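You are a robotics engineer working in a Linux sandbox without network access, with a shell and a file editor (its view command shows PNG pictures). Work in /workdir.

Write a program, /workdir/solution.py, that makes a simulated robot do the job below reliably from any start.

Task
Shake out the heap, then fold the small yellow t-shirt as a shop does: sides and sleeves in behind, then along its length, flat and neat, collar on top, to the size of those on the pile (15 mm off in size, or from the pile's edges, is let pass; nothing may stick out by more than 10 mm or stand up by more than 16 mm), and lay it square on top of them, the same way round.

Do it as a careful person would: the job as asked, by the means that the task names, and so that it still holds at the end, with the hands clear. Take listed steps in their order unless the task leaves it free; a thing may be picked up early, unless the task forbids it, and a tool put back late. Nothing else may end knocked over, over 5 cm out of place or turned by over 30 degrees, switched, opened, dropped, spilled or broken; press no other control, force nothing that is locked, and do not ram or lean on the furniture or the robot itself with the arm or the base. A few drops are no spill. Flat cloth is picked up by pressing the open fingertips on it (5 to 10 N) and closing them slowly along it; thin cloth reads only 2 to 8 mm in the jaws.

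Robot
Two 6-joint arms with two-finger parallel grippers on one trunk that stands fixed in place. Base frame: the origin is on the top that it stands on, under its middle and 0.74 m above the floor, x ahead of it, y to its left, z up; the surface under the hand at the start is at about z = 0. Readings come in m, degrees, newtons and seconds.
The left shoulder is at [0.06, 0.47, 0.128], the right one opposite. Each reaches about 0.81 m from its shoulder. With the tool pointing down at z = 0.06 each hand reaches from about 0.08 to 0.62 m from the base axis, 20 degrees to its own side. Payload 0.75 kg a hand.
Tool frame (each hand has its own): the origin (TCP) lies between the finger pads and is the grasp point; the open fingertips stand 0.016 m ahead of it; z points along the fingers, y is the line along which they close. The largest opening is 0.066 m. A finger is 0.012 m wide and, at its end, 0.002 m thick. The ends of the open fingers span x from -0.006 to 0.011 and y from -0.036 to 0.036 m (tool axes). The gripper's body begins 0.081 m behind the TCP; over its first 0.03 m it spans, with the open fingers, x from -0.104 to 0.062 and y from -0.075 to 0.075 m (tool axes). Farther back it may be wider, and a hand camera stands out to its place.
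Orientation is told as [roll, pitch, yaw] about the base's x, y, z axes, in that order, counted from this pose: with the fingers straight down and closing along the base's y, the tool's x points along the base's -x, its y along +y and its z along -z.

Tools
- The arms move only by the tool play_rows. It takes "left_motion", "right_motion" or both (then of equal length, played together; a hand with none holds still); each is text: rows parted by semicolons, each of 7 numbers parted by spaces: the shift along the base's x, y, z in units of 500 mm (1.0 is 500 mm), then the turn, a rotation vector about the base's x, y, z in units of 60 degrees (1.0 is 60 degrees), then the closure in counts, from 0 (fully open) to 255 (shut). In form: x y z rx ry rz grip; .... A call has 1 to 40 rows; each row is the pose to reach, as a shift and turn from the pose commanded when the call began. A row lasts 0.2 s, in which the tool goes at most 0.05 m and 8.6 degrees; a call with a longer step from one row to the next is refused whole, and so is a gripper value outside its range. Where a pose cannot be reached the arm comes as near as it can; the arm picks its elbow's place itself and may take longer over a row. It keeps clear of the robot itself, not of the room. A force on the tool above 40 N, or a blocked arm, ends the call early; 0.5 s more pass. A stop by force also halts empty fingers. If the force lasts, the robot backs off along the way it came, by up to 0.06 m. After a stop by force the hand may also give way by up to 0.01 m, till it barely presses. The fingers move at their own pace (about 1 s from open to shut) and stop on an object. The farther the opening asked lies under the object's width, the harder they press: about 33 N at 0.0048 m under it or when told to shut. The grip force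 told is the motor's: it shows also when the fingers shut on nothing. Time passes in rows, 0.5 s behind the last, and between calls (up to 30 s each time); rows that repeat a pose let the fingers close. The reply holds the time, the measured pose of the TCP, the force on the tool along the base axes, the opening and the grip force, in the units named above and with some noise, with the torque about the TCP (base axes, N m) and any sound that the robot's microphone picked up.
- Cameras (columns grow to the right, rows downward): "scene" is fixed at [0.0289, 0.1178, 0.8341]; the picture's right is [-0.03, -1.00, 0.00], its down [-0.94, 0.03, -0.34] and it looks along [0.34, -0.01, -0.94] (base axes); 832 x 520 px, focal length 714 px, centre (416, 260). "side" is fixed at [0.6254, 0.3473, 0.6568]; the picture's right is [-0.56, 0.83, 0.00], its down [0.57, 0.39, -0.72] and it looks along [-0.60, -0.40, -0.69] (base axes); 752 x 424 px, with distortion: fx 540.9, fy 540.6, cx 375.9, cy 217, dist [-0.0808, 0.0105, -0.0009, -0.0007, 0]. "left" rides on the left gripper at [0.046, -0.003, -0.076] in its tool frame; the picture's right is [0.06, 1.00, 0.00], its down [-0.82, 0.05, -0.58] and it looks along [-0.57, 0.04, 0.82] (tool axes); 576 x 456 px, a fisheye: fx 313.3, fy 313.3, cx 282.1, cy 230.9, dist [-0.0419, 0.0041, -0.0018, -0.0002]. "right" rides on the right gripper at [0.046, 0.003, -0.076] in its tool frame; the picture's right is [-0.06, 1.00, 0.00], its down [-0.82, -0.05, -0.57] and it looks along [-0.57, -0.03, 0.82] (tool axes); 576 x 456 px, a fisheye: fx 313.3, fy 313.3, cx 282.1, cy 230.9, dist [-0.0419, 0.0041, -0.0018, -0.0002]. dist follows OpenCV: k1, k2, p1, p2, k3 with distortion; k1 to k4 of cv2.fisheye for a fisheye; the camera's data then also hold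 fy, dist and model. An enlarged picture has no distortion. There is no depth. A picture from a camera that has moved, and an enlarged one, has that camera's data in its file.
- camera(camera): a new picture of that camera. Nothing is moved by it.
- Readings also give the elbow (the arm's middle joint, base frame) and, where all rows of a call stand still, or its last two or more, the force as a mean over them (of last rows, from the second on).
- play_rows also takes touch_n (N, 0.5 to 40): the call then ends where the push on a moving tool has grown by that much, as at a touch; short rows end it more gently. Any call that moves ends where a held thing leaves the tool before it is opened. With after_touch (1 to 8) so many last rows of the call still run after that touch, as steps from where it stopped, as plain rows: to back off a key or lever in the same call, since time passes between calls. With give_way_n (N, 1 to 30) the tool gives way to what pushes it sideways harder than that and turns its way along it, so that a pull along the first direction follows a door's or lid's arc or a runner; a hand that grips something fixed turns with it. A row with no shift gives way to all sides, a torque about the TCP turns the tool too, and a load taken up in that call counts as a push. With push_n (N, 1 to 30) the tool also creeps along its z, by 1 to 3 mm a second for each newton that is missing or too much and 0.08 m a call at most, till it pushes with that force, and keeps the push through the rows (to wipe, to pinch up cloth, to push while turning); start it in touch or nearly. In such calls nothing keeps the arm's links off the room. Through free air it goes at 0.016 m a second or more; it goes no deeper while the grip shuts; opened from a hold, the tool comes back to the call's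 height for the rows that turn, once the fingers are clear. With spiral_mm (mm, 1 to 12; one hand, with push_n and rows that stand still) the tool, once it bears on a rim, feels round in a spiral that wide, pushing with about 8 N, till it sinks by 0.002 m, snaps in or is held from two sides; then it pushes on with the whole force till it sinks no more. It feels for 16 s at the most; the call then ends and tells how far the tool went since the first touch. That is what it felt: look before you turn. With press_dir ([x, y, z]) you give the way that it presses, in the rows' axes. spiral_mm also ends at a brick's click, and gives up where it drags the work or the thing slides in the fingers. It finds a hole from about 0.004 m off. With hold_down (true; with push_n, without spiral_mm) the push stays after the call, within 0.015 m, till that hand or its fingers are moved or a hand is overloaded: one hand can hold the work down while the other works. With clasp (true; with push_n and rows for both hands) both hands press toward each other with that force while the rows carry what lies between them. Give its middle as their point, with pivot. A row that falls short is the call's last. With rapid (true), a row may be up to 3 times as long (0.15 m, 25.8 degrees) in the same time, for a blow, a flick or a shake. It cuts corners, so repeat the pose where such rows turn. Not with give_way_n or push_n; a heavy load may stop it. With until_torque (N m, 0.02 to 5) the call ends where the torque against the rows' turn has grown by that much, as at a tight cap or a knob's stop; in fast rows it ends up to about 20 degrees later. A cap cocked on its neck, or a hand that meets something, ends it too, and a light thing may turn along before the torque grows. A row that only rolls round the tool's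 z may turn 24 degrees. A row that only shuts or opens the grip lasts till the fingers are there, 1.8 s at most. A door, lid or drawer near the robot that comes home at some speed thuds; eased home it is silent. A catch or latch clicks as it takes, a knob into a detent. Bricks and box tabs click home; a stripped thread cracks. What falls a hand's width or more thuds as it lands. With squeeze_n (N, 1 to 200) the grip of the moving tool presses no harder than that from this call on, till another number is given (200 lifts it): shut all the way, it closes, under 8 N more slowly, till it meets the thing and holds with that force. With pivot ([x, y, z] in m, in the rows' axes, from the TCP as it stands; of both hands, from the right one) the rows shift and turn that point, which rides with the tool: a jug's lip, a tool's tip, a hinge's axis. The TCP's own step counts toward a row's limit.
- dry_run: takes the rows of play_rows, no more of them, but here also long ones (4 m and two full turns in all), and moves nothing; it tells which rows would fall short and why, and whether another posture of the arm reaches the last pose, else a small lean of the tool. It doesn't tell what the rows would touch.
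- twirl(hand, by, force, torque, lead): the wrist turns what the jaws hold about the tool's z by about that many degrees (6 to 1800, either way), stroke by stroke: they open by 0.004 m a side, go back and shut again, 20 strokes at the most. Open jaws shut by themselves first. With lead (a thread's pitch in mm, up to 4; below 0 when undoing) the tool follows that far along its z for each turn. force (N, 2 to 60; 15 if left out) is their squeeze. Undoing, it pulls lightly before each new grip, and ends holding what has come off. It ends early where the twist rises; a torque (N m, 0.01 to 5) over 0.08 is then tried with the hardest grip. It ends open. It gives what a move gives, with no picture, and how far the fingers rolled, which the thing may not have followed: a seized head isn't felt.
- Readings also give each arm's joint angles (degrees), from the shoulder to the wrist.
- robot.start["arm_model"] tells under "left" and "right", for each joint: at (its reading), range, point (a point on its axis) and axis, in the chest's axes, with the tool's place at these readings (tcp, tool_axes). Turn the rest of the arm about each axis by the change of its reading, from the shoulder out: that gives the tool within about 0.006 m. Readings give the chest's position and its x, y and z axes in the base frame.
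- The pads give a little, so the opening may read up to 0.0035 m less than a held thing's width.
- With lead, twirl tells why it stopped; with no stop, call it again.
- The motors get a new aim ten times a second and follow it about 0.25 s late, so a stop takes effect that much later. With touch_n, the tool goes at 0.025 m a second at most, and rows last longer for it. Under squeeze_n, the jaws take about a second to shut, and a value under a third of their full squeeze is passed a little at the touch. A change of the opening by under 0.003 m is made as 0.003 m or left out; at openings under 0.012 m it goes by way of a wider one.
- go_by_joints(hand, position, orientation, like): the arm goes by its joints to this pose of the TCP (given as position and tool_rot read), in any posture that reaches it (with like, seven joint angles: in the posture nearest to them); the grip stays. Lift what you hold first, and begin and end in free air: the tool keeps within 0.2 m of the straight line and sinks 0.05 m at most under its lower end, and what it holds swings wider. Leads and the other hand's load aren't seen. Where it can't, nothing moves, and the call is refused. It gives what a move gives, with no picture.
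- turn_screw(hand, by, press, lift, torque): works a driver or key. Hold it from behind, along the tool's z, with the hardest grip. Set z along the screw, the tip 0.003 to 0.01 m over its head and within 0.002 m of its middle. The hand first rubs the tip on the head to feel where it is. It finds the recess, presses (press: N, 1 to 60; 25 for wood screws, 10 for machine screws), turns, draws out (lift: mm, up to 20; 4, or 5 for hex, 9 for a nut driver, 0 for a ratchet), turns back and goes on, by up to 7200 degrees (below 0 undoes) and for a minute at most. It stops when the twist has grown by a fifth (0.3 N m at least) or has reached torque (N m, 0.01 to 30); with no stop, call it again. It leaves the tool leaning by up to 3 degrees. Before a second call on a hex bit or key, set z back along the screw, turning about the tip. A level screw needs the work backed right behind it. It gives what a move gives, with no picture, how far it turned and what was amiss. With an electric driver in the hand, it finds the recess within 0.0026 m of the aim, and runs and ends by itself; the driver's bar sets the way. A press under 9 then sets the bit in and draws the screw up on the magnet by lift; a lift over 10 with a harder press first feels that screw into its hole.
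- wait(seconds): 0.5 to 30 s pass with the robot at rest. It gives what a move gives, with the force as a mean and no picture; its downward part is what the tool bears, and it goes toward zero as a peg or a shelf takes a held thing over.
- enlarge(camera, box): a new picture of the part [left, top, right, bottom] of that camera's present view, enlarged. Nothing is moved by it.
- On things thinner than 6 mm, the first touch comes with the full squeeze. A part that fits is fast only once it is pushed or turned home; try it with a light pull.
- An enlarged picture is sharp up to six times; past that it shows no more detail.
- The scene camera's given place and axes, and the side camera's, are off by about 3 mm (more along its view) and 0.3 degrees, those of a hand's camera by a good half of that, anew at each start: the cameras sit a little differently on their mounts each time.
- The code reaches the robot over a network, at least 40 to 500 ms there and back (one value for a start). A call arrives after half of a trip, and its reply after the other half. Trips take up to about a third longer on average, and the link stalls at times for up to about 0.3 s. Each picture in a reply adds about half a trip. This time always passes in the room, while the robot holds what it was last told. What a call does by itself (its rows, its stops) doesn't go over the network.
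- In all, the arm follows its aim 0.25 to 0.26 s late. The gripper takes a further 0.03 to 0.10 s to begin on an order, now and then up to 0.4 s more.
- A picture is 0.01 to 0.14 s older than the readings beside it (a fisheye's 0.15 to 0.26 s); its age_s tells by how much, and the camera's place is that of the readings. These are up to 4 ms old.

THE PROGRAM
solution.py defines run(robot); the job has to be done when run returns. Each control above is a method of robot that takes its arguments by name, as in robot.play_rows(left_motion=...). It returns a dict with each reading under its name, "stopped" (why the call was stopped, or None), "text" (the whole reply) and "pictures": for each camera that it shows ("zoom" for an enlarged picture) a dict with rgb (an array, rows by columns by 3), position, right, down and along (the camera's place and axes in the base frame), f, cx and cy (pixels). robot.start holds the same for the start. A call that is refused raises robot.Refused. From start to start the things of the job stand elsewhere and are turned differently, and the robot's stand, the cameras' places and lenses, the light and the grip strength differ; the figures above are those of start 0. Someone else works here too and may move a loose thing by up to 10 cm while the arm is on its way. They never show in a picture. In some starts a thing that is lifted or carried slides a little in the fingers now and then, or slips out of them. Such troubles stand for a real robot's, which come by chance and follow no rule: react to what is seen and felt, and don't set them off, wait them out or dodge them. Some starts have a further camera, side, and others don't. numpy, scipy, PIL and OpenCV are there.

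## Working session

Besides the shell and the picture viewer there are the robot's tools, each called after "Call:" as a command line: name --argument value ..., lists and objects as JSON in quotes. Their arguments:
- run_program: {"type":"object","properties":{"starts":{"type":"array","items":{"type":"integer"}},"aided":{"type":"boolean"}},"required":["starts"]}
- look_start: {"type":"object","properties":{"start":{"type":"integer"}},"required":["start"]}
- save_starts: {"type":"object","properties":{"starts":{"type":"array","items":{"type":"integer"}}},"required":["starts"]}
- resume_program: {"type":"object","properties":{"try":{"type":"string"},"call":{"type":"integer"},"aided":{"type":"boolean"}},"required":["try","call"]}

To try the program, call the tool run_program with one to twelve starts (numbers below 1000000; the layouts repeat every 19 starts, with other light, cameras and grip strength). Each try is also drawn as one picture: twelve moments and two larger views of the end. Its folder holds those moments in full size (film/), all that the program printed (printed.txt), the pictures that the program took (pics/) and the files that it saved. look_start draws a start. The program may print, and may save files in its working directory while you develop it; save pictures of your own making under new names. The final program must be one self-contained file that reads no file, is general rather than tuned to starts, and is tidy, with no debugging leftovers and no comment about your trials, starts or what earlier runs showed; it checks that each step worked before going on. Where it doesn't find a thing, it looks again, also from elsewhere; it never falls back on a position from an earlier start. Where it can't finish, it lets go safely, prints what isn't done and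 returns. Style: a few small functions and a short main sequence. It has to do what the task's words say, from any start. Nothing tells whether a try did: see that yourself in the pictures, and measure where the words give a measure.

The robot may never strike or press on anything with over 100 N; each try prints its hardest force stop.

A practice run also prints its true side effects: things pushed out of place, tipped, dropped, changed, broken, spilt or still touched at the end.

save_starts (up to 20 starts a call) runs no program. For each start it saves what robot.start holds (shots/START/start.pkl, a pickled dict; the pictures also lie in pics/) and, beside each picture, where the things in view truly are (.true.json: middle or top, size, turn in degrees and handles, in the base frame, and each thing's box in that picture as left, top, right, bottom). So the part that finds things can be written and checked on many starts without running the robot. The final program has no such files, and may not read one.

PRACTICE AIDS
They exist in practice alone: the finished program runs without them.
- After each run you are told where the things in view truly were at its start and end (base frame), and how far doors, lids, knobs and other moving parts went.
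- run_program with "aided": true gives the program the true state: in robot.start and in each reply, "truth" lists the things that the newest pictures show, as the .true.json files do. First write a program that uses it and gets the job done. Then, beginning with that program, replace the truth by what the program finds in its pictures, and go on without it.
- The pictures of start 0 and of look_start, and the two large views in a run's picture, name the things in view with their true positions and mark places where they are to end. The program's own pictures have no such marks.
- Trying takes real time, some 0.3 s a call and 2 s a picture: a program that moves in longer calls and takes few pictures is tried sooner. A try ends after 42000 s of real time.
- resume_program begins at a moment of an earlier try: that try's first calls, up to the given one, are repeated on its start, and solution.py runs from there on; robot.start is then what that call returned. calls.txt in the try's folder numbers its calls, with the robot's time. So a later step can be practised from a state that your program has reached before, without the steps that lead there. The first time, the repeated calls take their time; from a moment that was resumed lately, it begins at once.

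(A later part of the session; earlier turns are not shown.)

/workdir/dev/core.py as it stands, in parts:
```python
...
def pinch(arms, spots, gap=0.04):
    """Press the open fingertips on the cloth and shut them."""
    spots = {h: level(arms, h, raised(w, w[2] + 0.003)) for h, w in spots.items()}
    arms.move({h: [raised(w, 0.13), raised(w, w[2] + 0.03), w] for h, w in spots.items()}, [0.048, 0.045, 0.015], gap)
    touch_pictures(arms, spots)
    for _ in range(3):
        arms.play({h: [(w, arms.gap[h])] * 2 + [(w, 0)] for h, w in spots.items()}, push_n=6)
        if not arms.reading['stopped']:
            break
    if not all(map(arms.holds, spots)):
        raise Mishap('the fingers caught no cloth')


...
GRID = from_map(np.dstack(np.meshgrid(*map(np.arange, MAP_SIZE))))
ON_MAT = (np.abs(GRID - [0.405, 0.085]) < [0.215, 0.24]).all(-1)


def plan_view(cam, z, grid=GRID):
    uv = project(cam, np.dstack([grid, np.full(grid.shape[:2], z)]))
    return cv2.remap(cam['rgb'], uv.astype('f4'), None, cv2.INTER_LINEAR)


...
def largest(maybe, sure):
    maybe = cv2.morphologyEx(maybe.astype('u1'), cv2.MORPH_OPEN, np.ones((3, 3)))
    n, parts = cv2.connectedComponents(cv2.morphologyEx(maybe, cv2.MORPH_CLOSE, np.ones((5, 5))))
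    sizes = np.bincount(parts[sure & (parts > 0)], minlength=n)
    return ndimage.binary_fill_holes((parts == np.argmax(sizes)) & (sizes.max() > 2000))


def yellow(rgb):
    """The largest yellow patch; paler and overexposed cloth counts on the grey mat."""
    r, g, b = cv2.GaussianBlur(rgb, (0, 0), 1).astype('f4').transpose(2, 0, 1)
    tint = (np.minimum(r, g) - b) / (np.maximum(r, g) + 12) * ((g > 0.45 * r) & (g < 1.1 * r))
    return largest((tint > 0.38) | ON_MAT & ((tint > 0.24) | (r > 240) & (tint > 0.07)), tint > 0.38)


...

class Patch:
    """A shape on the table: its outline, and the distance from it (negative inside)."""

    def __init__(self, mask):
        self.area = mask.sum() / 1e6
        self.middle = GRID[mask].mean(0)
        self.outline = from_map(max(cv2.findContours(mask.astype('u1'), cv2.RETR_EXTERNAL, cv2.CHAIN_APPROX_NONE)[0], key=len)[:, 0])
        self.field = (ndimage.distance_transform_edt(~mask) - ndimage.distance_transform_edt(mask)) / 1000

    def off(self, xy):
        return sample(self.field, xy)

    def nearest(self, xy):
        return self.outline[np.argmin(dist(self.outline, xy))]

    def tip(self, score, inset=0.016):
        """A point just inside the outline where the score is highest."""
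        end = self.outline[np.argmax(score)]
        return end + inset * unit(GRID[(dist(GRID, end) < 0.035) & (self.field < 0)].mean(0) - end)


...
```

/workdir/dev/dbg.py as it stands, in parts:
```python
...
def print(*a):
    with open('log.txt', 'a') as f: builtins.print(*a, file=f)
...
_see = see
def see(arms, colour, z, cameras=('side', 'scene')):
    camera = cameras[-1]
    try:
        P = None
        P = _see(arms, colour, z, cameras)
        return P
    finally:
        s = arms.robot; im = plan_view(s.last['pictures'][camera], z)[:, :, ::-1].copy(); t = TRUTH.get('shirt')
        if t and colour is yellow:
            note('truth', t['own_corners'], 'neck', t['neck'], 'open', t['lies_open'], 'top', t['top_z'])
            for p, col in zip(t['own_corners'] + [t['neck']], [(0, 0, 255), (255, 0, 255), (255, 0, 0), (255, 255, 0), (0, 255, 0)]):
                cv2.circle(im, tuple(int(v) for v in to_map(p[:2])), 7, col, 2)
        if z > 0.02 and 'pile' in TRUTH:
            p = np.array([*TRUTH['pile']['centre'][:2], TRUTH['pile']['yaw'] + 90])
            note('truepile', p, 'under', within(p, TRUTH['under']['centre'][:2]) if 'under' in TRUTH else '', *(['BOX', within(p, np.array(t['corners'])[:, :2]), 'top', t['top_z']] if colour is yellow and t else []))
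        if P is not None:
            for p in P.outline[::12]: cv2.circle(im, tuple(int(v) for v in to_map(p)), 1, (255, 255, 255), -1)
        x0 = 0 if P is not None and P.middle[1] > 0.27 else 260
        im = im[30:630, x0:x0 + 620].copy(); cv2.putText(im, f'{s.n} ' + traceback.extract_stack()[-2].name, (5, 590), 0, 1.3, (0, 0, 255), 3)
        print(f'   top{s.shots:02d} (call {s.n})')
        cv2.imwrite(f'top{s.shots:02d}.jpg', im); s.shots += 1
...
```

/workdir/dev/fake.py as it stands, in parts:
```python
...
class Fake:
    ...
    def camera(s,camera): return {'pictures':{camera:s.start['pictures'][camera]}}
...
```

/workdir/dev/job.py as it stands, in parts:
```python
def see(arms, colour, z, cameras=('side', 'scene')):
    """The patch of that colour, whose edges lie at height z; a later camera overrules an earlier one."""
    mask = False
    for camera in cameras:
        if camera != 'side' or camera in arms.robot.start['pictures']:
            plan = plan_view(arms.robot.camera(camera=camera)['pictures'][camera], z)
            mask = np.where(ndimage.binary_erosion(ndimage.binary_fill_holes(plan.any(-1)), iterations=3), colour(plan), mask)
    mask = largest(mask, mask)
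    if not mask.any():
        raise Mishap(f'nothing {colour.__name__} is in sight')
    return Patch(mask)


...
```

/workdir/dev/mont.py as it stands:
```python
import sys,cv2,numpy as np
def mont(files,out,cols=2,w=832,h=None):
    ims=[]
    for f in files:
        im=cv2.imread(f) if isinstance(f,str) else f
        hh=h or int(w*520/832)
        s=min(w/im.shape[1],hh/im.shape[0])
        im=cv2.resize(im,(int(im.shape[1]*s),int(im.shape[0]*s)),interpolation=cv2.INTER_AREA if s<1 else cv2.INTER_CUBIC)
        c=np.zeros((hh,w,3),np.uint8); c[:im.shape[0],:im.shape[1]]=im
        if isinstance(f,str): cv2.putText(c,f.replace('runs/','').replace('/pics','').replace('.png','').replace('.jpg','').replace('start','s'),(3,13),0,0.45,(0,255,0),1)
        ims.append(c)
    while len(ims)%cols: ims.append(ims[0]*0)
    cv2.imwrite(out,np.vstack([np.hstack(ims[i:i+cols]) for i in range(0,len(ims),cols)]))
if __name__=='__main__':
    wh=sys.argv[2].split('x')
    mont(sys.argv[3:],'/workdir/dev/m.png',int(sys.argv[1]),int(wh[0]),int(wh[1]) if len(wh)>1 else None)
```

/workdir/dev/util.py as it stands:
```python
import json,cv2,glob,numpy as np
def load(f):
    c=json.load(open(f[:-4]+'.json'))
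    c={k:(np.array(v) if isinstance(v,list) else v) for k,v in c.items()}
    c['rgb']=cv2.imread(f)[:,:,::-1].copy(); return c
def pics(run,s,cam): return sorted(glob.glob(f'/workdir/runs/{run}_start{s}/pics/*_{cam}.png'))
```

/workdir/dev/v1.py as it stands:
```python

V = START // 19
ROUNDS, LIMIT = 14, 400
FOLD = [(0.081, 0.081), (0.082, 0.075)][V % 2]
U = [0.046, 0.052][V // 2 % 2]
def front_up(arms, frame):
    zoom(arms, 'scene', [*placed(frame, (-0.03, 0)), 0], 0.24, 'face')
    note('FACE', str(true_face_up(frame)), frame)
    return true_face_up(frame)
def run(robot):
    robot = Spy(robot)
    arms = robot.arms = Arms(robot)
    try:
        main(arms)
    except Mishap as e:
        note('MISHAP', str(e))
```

View /workdir/dev/m.png

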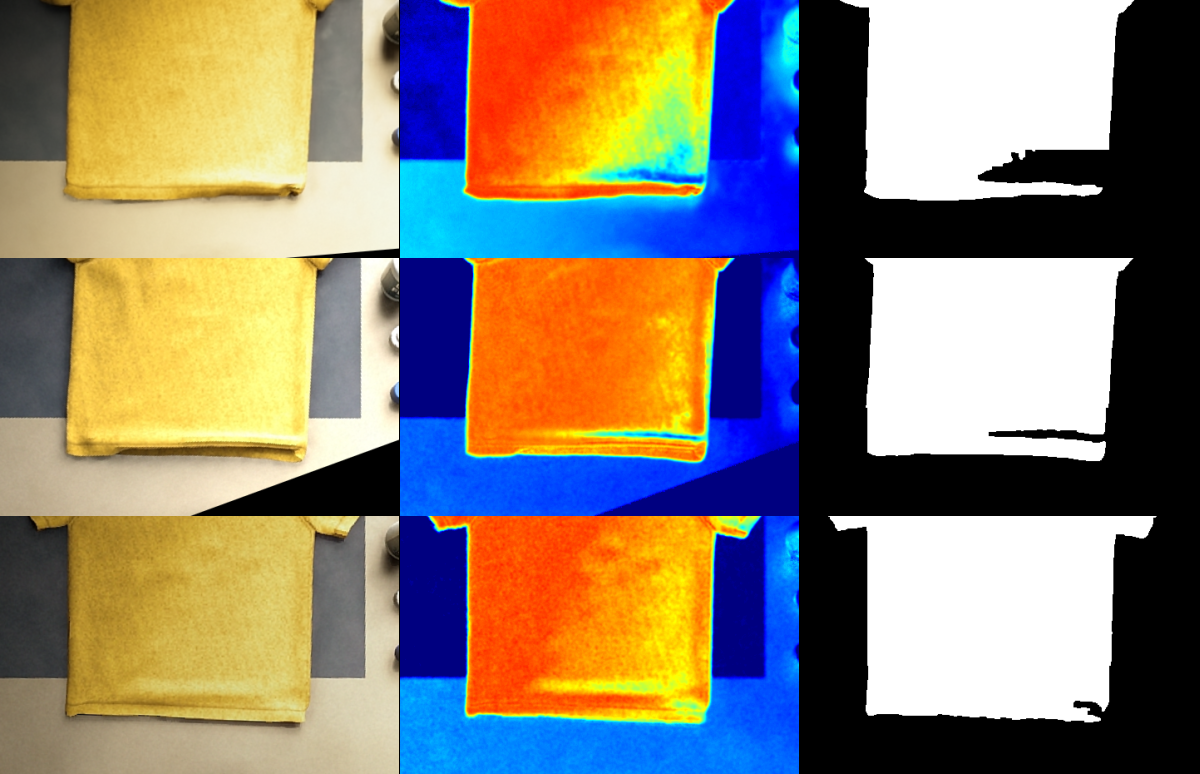

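```bash
cd /workdir; cp dev/job.py dev/job_015.py; cp dev/core.py dev/core_015.py
python3 - <<'EOF'
c=open('dev/core.py').read()
c=c.replace("ON_MAT = (np.abs(GRID - [0.405, 0.085]) < [0.215, 0.24]).all(-1)\n","")
a=c.index('def yellow('); b=c.index('class Patch')
c=c[:a]+'''def channels(rgb, blur):
    return cv2.GaussianBlur(rgb.astype('f4'), (0, 0), blur).transpose(2, 0, 1)


def yellow(plan, first):
    """The largest yellow patch; pale or glaring cloth counts where the table looked paler in the first plan."""
    def tint(r, g, b):
        return (np.minimum(r, g) - b) / (np.maximum(r, g) + 12) * ((g > 0.45 * r) & (g < 1.1 * r))
    now, table = tint(*channels(plan, 1)), tint(*channels(first, 2))
    table[ndimage.maximum_filter(table, 21) > 0.45] = 0
    least = ndimage.maximum_filter(table, 7).clip(0.04) + np.interp(plan[..., 0], [170, 215], [0.2, 0.07])
    return largest((now > 0.38) | (now > least) & (abs(GRID[..., 1] - 0.07) < 0.25), now > 0.38)


def green(plan, _):
    r, g, b = channels(plan, 2)
    tint = (g - 0.65 * r - 0.35 * b) / (g + 6)
    mask = (tint > np.median(tint[g > 0]) + 0.1) & (GRID[..., 1] > 0)
    return largest(mask, mask)


'''+c[b:]
c=c.replace("for h, w in spots.items()}, push_n=6)","for h, w in spots.items()}, push_n=8)")
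open('dev/core.py','w').write(c)
j=open('dev/job.py').read()
j=j.replace("""            plan = plan_view(arms.robot.camera(camera=camera)['pictures'][camera], z)
            mask = np.where(ndimage.binary_erosion(ndimage.binary_fill_holes(plan.any(-1)), iterations=3), colour(plan), mask)
""","""            picture = arms.robot.camera(camera=camera)['pictures'][camera]
            plan, first = plan_view(picture, z), plan_view(FIRST.setdefault(camera, picture), z)
            in_view = ndimage.binary_erosion(ndimage.binary_fill_holes(plan.any(-1)), iterations=3)
            mask = np.where(in_view, colour(plan, first), mask)
""").replace("def see(","FIRST = {}\n\n\ndef see(")
open('dev/job.py','w').write(j)
EOF
cat dev/core.py dev/job.py dev/dbg.py dev/v1.py > solution.py
cat > dev/q8.py <<'EOF'
import glob,numpy as np,sys,cv2
sys.path.insert(0,'/workdir'); import solution as S, core_015 as O
from util import load,pics
from mont import mont
res=[]
for d in glob.glob('runs/01[35]_start*'):
    fs=sorted(glob.glob(d+'/pics/*_scene.png'))[1:]
    first=S.plan_view(load(fs[0]),0.004)
    for f in fs:
        im=S.plan_view(load(f),0.004); a,b=S.yellow(im,first),O.yellow(im)
        v=im[:,:,::-1].copy(); v[a&~b]=(0,255,0); v[b&~a]=(0,0,255); cv2.putText(v,f[5:].replace('pics/','').replace('start','')[:-10],(200,640),0,2,(255,0,0),4)
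        res.append(((a^b).sum(),v[:,180:]))
res.sort(key=lambda r:-r[0]); print(len(res),[int(r[0]) for r in res[:40]])
mont([r[1] for r in res[:24]],'dev/m.png',8,200,184)
EOF
time python3 dev/q8.py
```

```text
367 [10719, 8284, 8121, 7632, 6309, 4824, 2568, 2150, 1610, 1265, 1206, 1198, 1182, 1076, 1058, 1007, 945, 898, 897, 887, 865, 849, 842, 841, 829, 826, 824, 811, 808, 803, 801, 774, 753, 751, 746, 745, 738, 727, 723, 721]
real	0m57.063s
user	0m39.066s
sys	0m5.600s
```

View /workdir/dev/m.png

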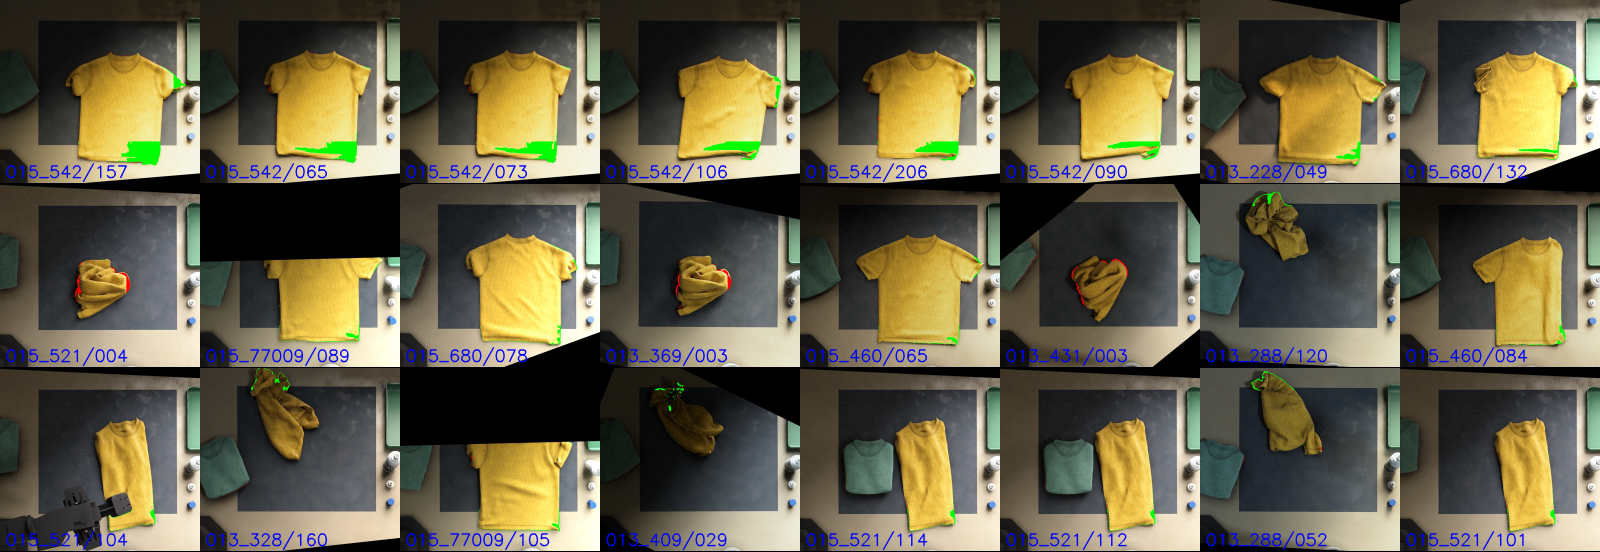

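```bash
cd /workdir; wc dev/*.py; cat dev/core.py
```

```text
   320   1697  14092 dev/core.py
   307   1622  13495 dev/core_013.py
   314   1679  13886 dev/core_015.py
   275   1428  11944 dev/core_v1.py
    90    678   5934 dev/dbg.py
    25    175   1439 dev/e1.py
    38    314   2287 dev/e2.py
    77    535   4028 dev/e3.py
   191   1236   9535 dev/e4.py
   118    707   5426 dev/e5.py
   128    737   5890 dev/e6.py
    37    191   1776 dev/e7.py
    51    220   2005 dev/e8.py
    83    500   3987 dev/f6.py
    50    174   2972 dev/fake.py
   253   1530  12418 dev/job.py
   240   1428  11496 dev/job_013.py
   248   1516  12282 dev/job_015.py
    24     53   1047 dev/k1.py
   195   1097   8558 dev/lib.py
    16     47    913 dev/mont.py
    15     58    806 dev/q1.py
    13     51    762 dev/q2.py
    11     41    562 dev/q3.py
    19     84    851 dev/q4.py
    14     52    746 dev/q5.py
    17     87    790 dev/q6.py
    14     40    828 dev/q7.py
    14     50    717 dev/q8.py
    20     54   1052 dev/t1.py
    36     89   1722 dev/t2.py
    14     26    629 dev/t3.py
    14     63    750 dev/t4.py
    19     68   1104 dev/t5.py
    14     31    948 dev/t6.py
    13     42    868 dev/t7.py
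    12     67    645 dev/tops.py
     6     23    308 dev/util.py
    16     60    456 dev/v1.py
    22    153   1260 dev/v2.py
  3383  18703 161214 total
import cv2
import numpy as np
from scipy import ndimage, optimize
from scipy.spatial.transform import Rotation as Rot

HANDS = ('left', 'right')
SIDE = {'left': 1, 'right': -1}
DOWN = np.array([0.0, 0.0, -1.0])
TIP = 0.016                      # fingertips ahead of the TCP
UPPER, FORE, HAND = 0.306, 0.30, 0.20
JAWS = 0.066


class Mishap(Exception):
    """A step did not go as planned."""


# ---------------------------------------------------------------- geometry

def unit(v):
    return np.asarray(v, float) / (np.linalg.norm(v, axis=-1, keepdims=True) + 1e-12)


def dist(a, b):
    return np.linalg.norm(np.subtract(a, b), axis=-1)


def heading(v):
    return np.degrees(np.arctan2(v[1], v[0]))


def toward(deg):
    return np.array([np.cos(np.radians(deg)), np.sin(np.radians(deg))])


def near_angle(deg, to, period=360):
    return to + (deg - to + period / 2) % period - period / 2


def placed(frame, points):
    """Points given as (ahead, left) in a frame (x, y, heading), in the base frame."""
    return np.asarray(points) @ [toward(frame[2]), toward(frame[2] + 90)] + frame[:2]


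def within(frame, points):
    return (np.asarray(points) - frame[:2]) @ np.transpose([toward(frame[2]), toward(frame[2] + 90)])


def dotted(corners, gap=0.01):
    return np.vstack([np.linspace(a, b, max(1, round(dist(a, b) / gap)), endpoint=False)
                      for a, b in zip(corners[:-1], corners[1:])])


# ---------------------------------------------------------------- arms

def spot(xy, z, yaw, tilt=(0, 0)):
    """A waypoint: the fingertips' place, the yaw, and the way the fingers lean (degrees along x, y)."""
    return np.array([xy[0], xy[1], z, yaw, tilt[0], tilt[1]], float)


def tilted(tilt):
    return Rot.from_rotvec(np.asarray(tilt) @ [[0, -1, 0], [1, 0, 0]], degrees=True)


class Arms:
    """Moves the fingertips along waypoints, leaning the tool outward as far as the reach needs."""

    def __init__(self, robot):
        self.robot, self.reading = robot, robot.start
        self.shoulder = {h: np.add(robot.start['chest position'], robot.start['arm_model'][h]['point'][1])
                         for h in HANDS}
        self.gap = {h: JAWS for h in HANDS}
        self.pose, self.spot = {}, {}
        for h in HANDS:
            self.take_reading(h)

    def take_reading(self, h):
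        p, rot = np.array(self.reading[h + '_position']), Rot.from_euler('xyz', self.reading[h + '_tool_rot'], True)
        z = rot.apply(DOWN)
        tilt = unit(z[:2]) * np.degrees(np.arccos(min(1, -z[2])))
        yaw = (tilted(tilt).inv() * rot).as_rotvec(degrees=True)[2]
        tips = p + TIP * z
        self.pose[h], self.spot[h] = (p, rot), spot(tips, tips[2], near_angle(yaw, self.azimuth(h, p)), tilt)

    def azimuth(self, h, xy):
        return heading(xy[:2] - self.shoulder[h][:2])

    def radius(self, h, xy):
        return dist(xy[:2], self.shoulder[h][:2])

    def pose_at(self, h, w):
        rots = tilted(w[4:] + np.arange(0, 100, 0.5)[:, None] * toward(self.azimuth(h, w)))
        z = rots.apply(DOWN)
        wrist = w[:3] - (HAND + TIP) * z - self.shoulder[h]
        d = np.linalg.norm(wrist, axis=1)
        rise = np.arcsin(wrist[:, 2] / d) + np.arccos(np.minimum(1, (UPPER ** 2 + d ** 2 - FORE ** 2) / (2 * UPPER * d)))
        elbow = UPPER * np.c_[unit(wrist[:, :2]) * np.cos(rise)[:, None], np.sin(rise)]
        beyond = np.maximum(0, d - 0.585)
        k = np.argmin(beyond + ((unit(wrist - elbow) * z).sum(1) < -0.5))
        return w[:3] - TIP * z[k] - beyond[k] * unit(wrist[k]), rots[k] * Rot.from_euler('z', w[3], True)

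    def play(self, rows, **options):
        """rows: for each hand a list of (waypoint, opening)."""
        empty = all(self.gap[h] for h in rows) or 'push_n' in options
        for first in range(0, len(next(iter(rows.values()))), 40):
            motions = {}
            for h in rows:
                (p0, rot0), lines = self.pose[h], []
                for self.spot[h], self.gap[h] in rows[h][first:first + 40]:
                    p, rot = self.pose[h] = self.pose_at(h, self.spot[h])
                    numbers = [*(p - p0) / 0.5, *(rot * rot0.inv()).as_rotvec(degrees=True) / 60]
                    lines.append(' '.join(f'{v:.5f}' for v in numbers) + f' {255 * (1 - self.gap[h] / JAWS):.0f}')
                motions[h + '_motion'] = '; '.join(lines)
            self.reading = self.robot.play_rows(**motions, **options)
            if self.reading['stopped'] or 'out of reach' in self.reading['text']:
                for h in rows:
                    self.take_reading(h)
            if self.reading['stopped'] and not (empty and 'left the tool' in self.reading['stopped']):
                raise Mishap(self.reading['stopped'])

    def move(self, ways, step=0.045, gap=None, **options):
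        """ways: for each hand as many waypoints; step: the longest row, for all legs or leg by leg."""
        rows = {h: [self.spot[h]] for h in ways}
        most = np.radians(24 if options.get('rapid') else 8)
        for leg, longest in enumerate(np.broadcast_to(step, len(next(iter(ways.values()))))):
            for n in range(1, 80):
                lines = {h: np.linspace(rows[h][-1], ways[h][leg], n + 1) for h in ways}
                poses = [[self.pose_at(h, w) for w in lines[h]] for h in ways]
                if all(dist(a[0], b[0]) <= longest and (b[1] * a[1].inv()).magnitude() <= most
                       for line in poses for a, b in zip(line, line[1:])):
                    break
            for h in ways:
                rows[h].extend(lines[h][1:])
        self.play({h: [(w, self.gap[h] if gap is None else gap) for w in rows[h][1:]] for h in ways}, **options)

    def jump(self, h, w):
        p, rot = self.pose[h] = self.pose_at(h, w)
        self.spot[h] = w
        self.reading = self.robot.go_by_joints(hand=h, position=p.tolist(), orientation=rot.as_euler('xyz', True).tolist())

    def holds(self, h):
        return 0.0004 < self.reading[h + '_grip_width'] and self.gap[h] == 0

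    def lag(self, h):
        return np.r_[self.pose[h][0] - self.reading[h + '_position'], 0, 0, 0]


PARK = {'left': spot((0.28, 0.47), 0.2, 0), 'right': spot((0.2, -0.3), 0.2, 50)}


def raised(w, z):
    return spot(w, z, w[3], w[4:])


def park(arms, hands=HANDS):
    arms.move({h: [raised(arms.spot[h], max(0.13, arms.spot[h][2])), PARK[h]] for h in hands})
    for h in hands:
        arms.jump(h, PARK[h])


def let_go(arms, hands=HANDS, gap=0.04):
    arms.play({h: [(arms.spot[h], gap)] for h in hands})


def level(arms, h, w):
    """The waypoint, leant and if need be turned so that both fingertips meet the table together."""
    def uneven(choice):
        return abs(arms.pose_at(h, choice)[1].apply([0, 1, 0])[2])
    swing = near_angle(arms.azimuth(h, w), w[3], 180) - w[3]
    choices = [spot(w, w[2], yaw, w[4:] + lean * toward(yaw)) for yaw in w[3] + swing * np.linspace(0, 1, 7)
               for lean in sorted(range(-35, 36, 5), key=abs)]
    return next((c for c in choices if uneven(c) < 0.06), w)


def pinch(arms, spots, gap=0.04):
    """Press the open fingertips on the cloth and shut them."""
    spots = {h: level(arms, h, raised(w, w[2] + 0.003)) for h, w in spots.items()}
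    arms.move({h: [raised(w, 0.13), raised(w, w[2] + 0.03), w] for h, w in spots.items()}, [0.048, 0.045, 0.015], gap)
    touch_pictures(arms, spots)
    for _ in range(3):
        arms.play({h: [(w, arms.gap[h])] * 2 + [(w, 0)] for h, w in spots.items()}, push_n=8)
        if not arms.reading['stopped']:
            break
    if not all(map(arms.holds, spots)):
        raise Mishap('the fingers caught no cloth')


def posed(hold, frame, z=0, shift=(0, 0), tilt=(0, 0)):
    """The hands' waypoints for a hold, which gives them within a frame."""
    return {h: spot(placed(frame, w[:2] + shift), z, w[3] + frame[2], placed((0, 0, frame[2]), w[4:] + tilt))
            for h, w in hold.items()}


def carry(arms, hold, stations, step=0.04, trim=False, **options):
    """Move a hold through stations; trim makes up for how far the hands now trail their command."""
    arms.move({h: [posed(hold, *station)[h] + trim * arms.lag(h) for station in stations] for h in hold}, step, **options)
    if any(arms.gap[h] == 0 and not arms.holds(h) for h in hold):
        raise Mishap('the cloth slipped from the fingers')


# ---------------------------------------------------------------- seeing

def project(cam, points):
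    d = np.asarray(points, float) - cam['position']
    x, y, z = d @ cam['right'], d @ cam['down'], d @ cam['along']
    if cam.get('model') == 'fisheye':
        r = np.hypot(x, y) + 1e-9
        a = np.arctan2(r, z)
        s = a * np.polyval([*cam['dist'][::-1], 1], a * a) / r
    else:
        s = 1 / np.maximum(z, 1e-3)
        if cam.get('model') == 'radial':
            s = s * np.polyval([*cam['dist'][1::-1], 1], (x * x + y * y) * s * s)
    return np.stack([cam['f'] * x * s + cam['cx'], cam['f'] * y * s + cam['cy']], -1)


MAP_CORNER, MAP_SIZE = np.array([0.70, 0.65]), (900, 660)      # a plan of the table, 1 mm a pixel


def to_map(xy):
    return (MAP_CORNER - xy)[..., ::-1] * 1000


def from_map(uv):
    return MAP_CORNER - np.asarray(uv)[..., ::-1] / 1000


GRID = from_map(np.dstack(np.meshgrid(*map(np.arange, MAP_SIZE))))


def plan_view(cam, z, grid=GRID):
    uv = project(cam, np.dstack([grid, np.full(grid.shape[:2], z)]))
    return cv2.remap(cam['rgb'], uv.astype('f4'), None, cv2.INTER_LINEAR)


def sample(plan, xy):
    return ndimage.map_coordinates(plan, np.moveaxis(to_map(xy), -1, 0)[::-1], order=1, mode='nearest')


def largest(maybe, sure):
    maybe = cv2.morphologyEx(maybe.astype('u1'), cv2.MORPH_OPEN, np.ones((3, 3)))
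    n, parts = cv2.connectedComponents(cv2.morphologyEx(maybe, cv2.MORPH_CLOSE, np.ones((5, 5))))
    sizes = np.bincount(parts[sure & (parts > 0)], minlength=n)
    return ndimage.binary_fill_holes((parts == np.argmax(sizes)) & (sizes.max() > 2000))


def channels(rgb, blur):
    return cv2.GaussianBlur(rgb.astype('f4'), (0, 0), blur).transpose(2, 0, 1)


def yellow(plan, first):
    """The largest yellow patch; pale or glaring cloth counts where the table looked paler in the first plan."""
    def tint(r, g, b):
        return (np.minimum(r, g) - b) / (np.maximum(r, g) + 12) * ((g > 0.45 * r) & (g < 1.1 * r))
    now, table = tint(*channels(plan, 1)), tint(*channels(first, 2))
    table[ndimage.maximum_filter(table, 21) > 0.45] = 0
    least = ndimage.maximum_filter(table, 7).clip(0.04) + np.interp(plan[..., 0], [170, 215], [0.2, 0.07])
    return largest((now > 0.38) | (now > least) & (abs(GRID[..., 1] - 0.07) < 0.25), now > 0.38)


def green(plan, _):
    r, g, b = channels(plan, 2)
    tint = (g - 0.65 * r - 0.35 * b) / (g + 6)
    mask = (tint > np.median(tint[g > 0]) + 0.1) & (GRID[..., 1] > 0)
    return largest(mask, mask)


class Patch:
    """A shape on the table: its outline, and the distance from it (negative inside)."""

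    def __init__(self, mask):
        self.area = mask.sum() / 1e6
        self.middle = GRID[mask].mean(0)
        self.outline = from_map(max(cv2.findContours(mask.astype('u1'), cv2.RETR_EXTERNAL, cv2.CHAIN_APPROX_NONE)[0], key=len)[:, 0])
        self.field = (ndimage.distance_transform_edt(~mask) - ndimage.distance_transform_edt(mask)) / 1000

    def off(self, xy):
        return sample(self.field, xy)

    def nearest(self, xy):
        return self.outline[np.argmin(dist(self.outline, xy))]

    def tip(self, score, inset=0.016):
        """A point just inside the outline where the score is highest."""
        end = self.outline[np.argmax(score)]
        return end + inset * unit(GRID[(dist(GRID, end) < 0.035) & (self.field < 0)].mean(0) - end)


class Pattern:
    """A symmetric outline, given by the named parts of its left half, in order from far to near."""

    def __init__(self, **half):
        half = {name: dotted(corners, 0.005 if name == 'collar' else 0.012) for name, corners in half.items()}
        self.parts = {name: np.vstack([points, points * [1, -1]]) for name, points in half.items()}
        line = np.vstack(list(half.values()))
        beside = line + 0.022 * unit(np.gradient(line, axis=0)) @ [[0, -1], [1, 0]]
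        self.points, self.around = (np.vstack([points, points * [1, -1]]) for points in (line, beside[::2]))

    def fit(self, patch, headings=range(-180, 180, 4)):
        """The frame in which the pattern best matches the patch, and how much of each part matches."""
        def misfit(angle):
            on, around = (placed((0, 0, angle), points) for points in (self.points, self.around))
            origins = np.vstack([patch.outline[::6] - anchor for anchor in (on[0], on[-1])])
            cost = (np.minimum(abs(patch.off(origins[:, None] + on)), 0.015).mean(1)
                    + np.clip(0.008 - patch.off(origins[:, None] + around), 0, 0.025).mean(1))
            return cost.min(), *origins[np.argmin(cost)], angle
        frame = optimize.least_squares(lambda f: patch.off(placed(f, self.points)), min(map(misfit, headings))[1:],
                                       loss='cauchy', f_scale=0.004, x_scale=[0.01, 0.01, 3]).x
        return frame, {name: np.mean(abs(patch.off(placed(frame, part))) < 0.01) for name, part in self.parts.items()}


# The flat shirt as (ahead, left) from the top of its collar, and a folded one from its middle.
CUFF, ARMPIT, HEM = (-0.105, 0.232), (-0.168, 0.147), (-0.385, 0.145)
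SHIRT = Pattern(collar=[(-0.011, 0), (-0.008, 0.03), (0, 0.05), (-0.012, 0.06), (-0.02, 0.077)],
                shoulders=[(-0.02, 0.077), (-0.042, 0.125), (-0.07, 0.18)],
                sleeves=[(-0.07, 0.18), CUFF, (-0.178, 0.184), ARMPIT], sides=[ARMPIT, HEM], hem=[HEM, (HEM[0], 0)])
BODY = Pattern(sides=[(-0.22, HEM[1]), HEM], hem=[HEM, (HEM[0], 0)])
FOLDED = Pattern(collar=[(0.089, 0), (0.09, 0.03), (0.094, 0.046), (0.087, 0.054), (0.08, 0.073), (0.068, 0.084)],
                 sides=[(0.068, 0.084), (0.053, 0.085), (-0.078, 0.08)],
                 fold=[(-0.078, 0.08), (-0.091, 0.066), (-0.098, 0.018), (-0.098, 0)])
```

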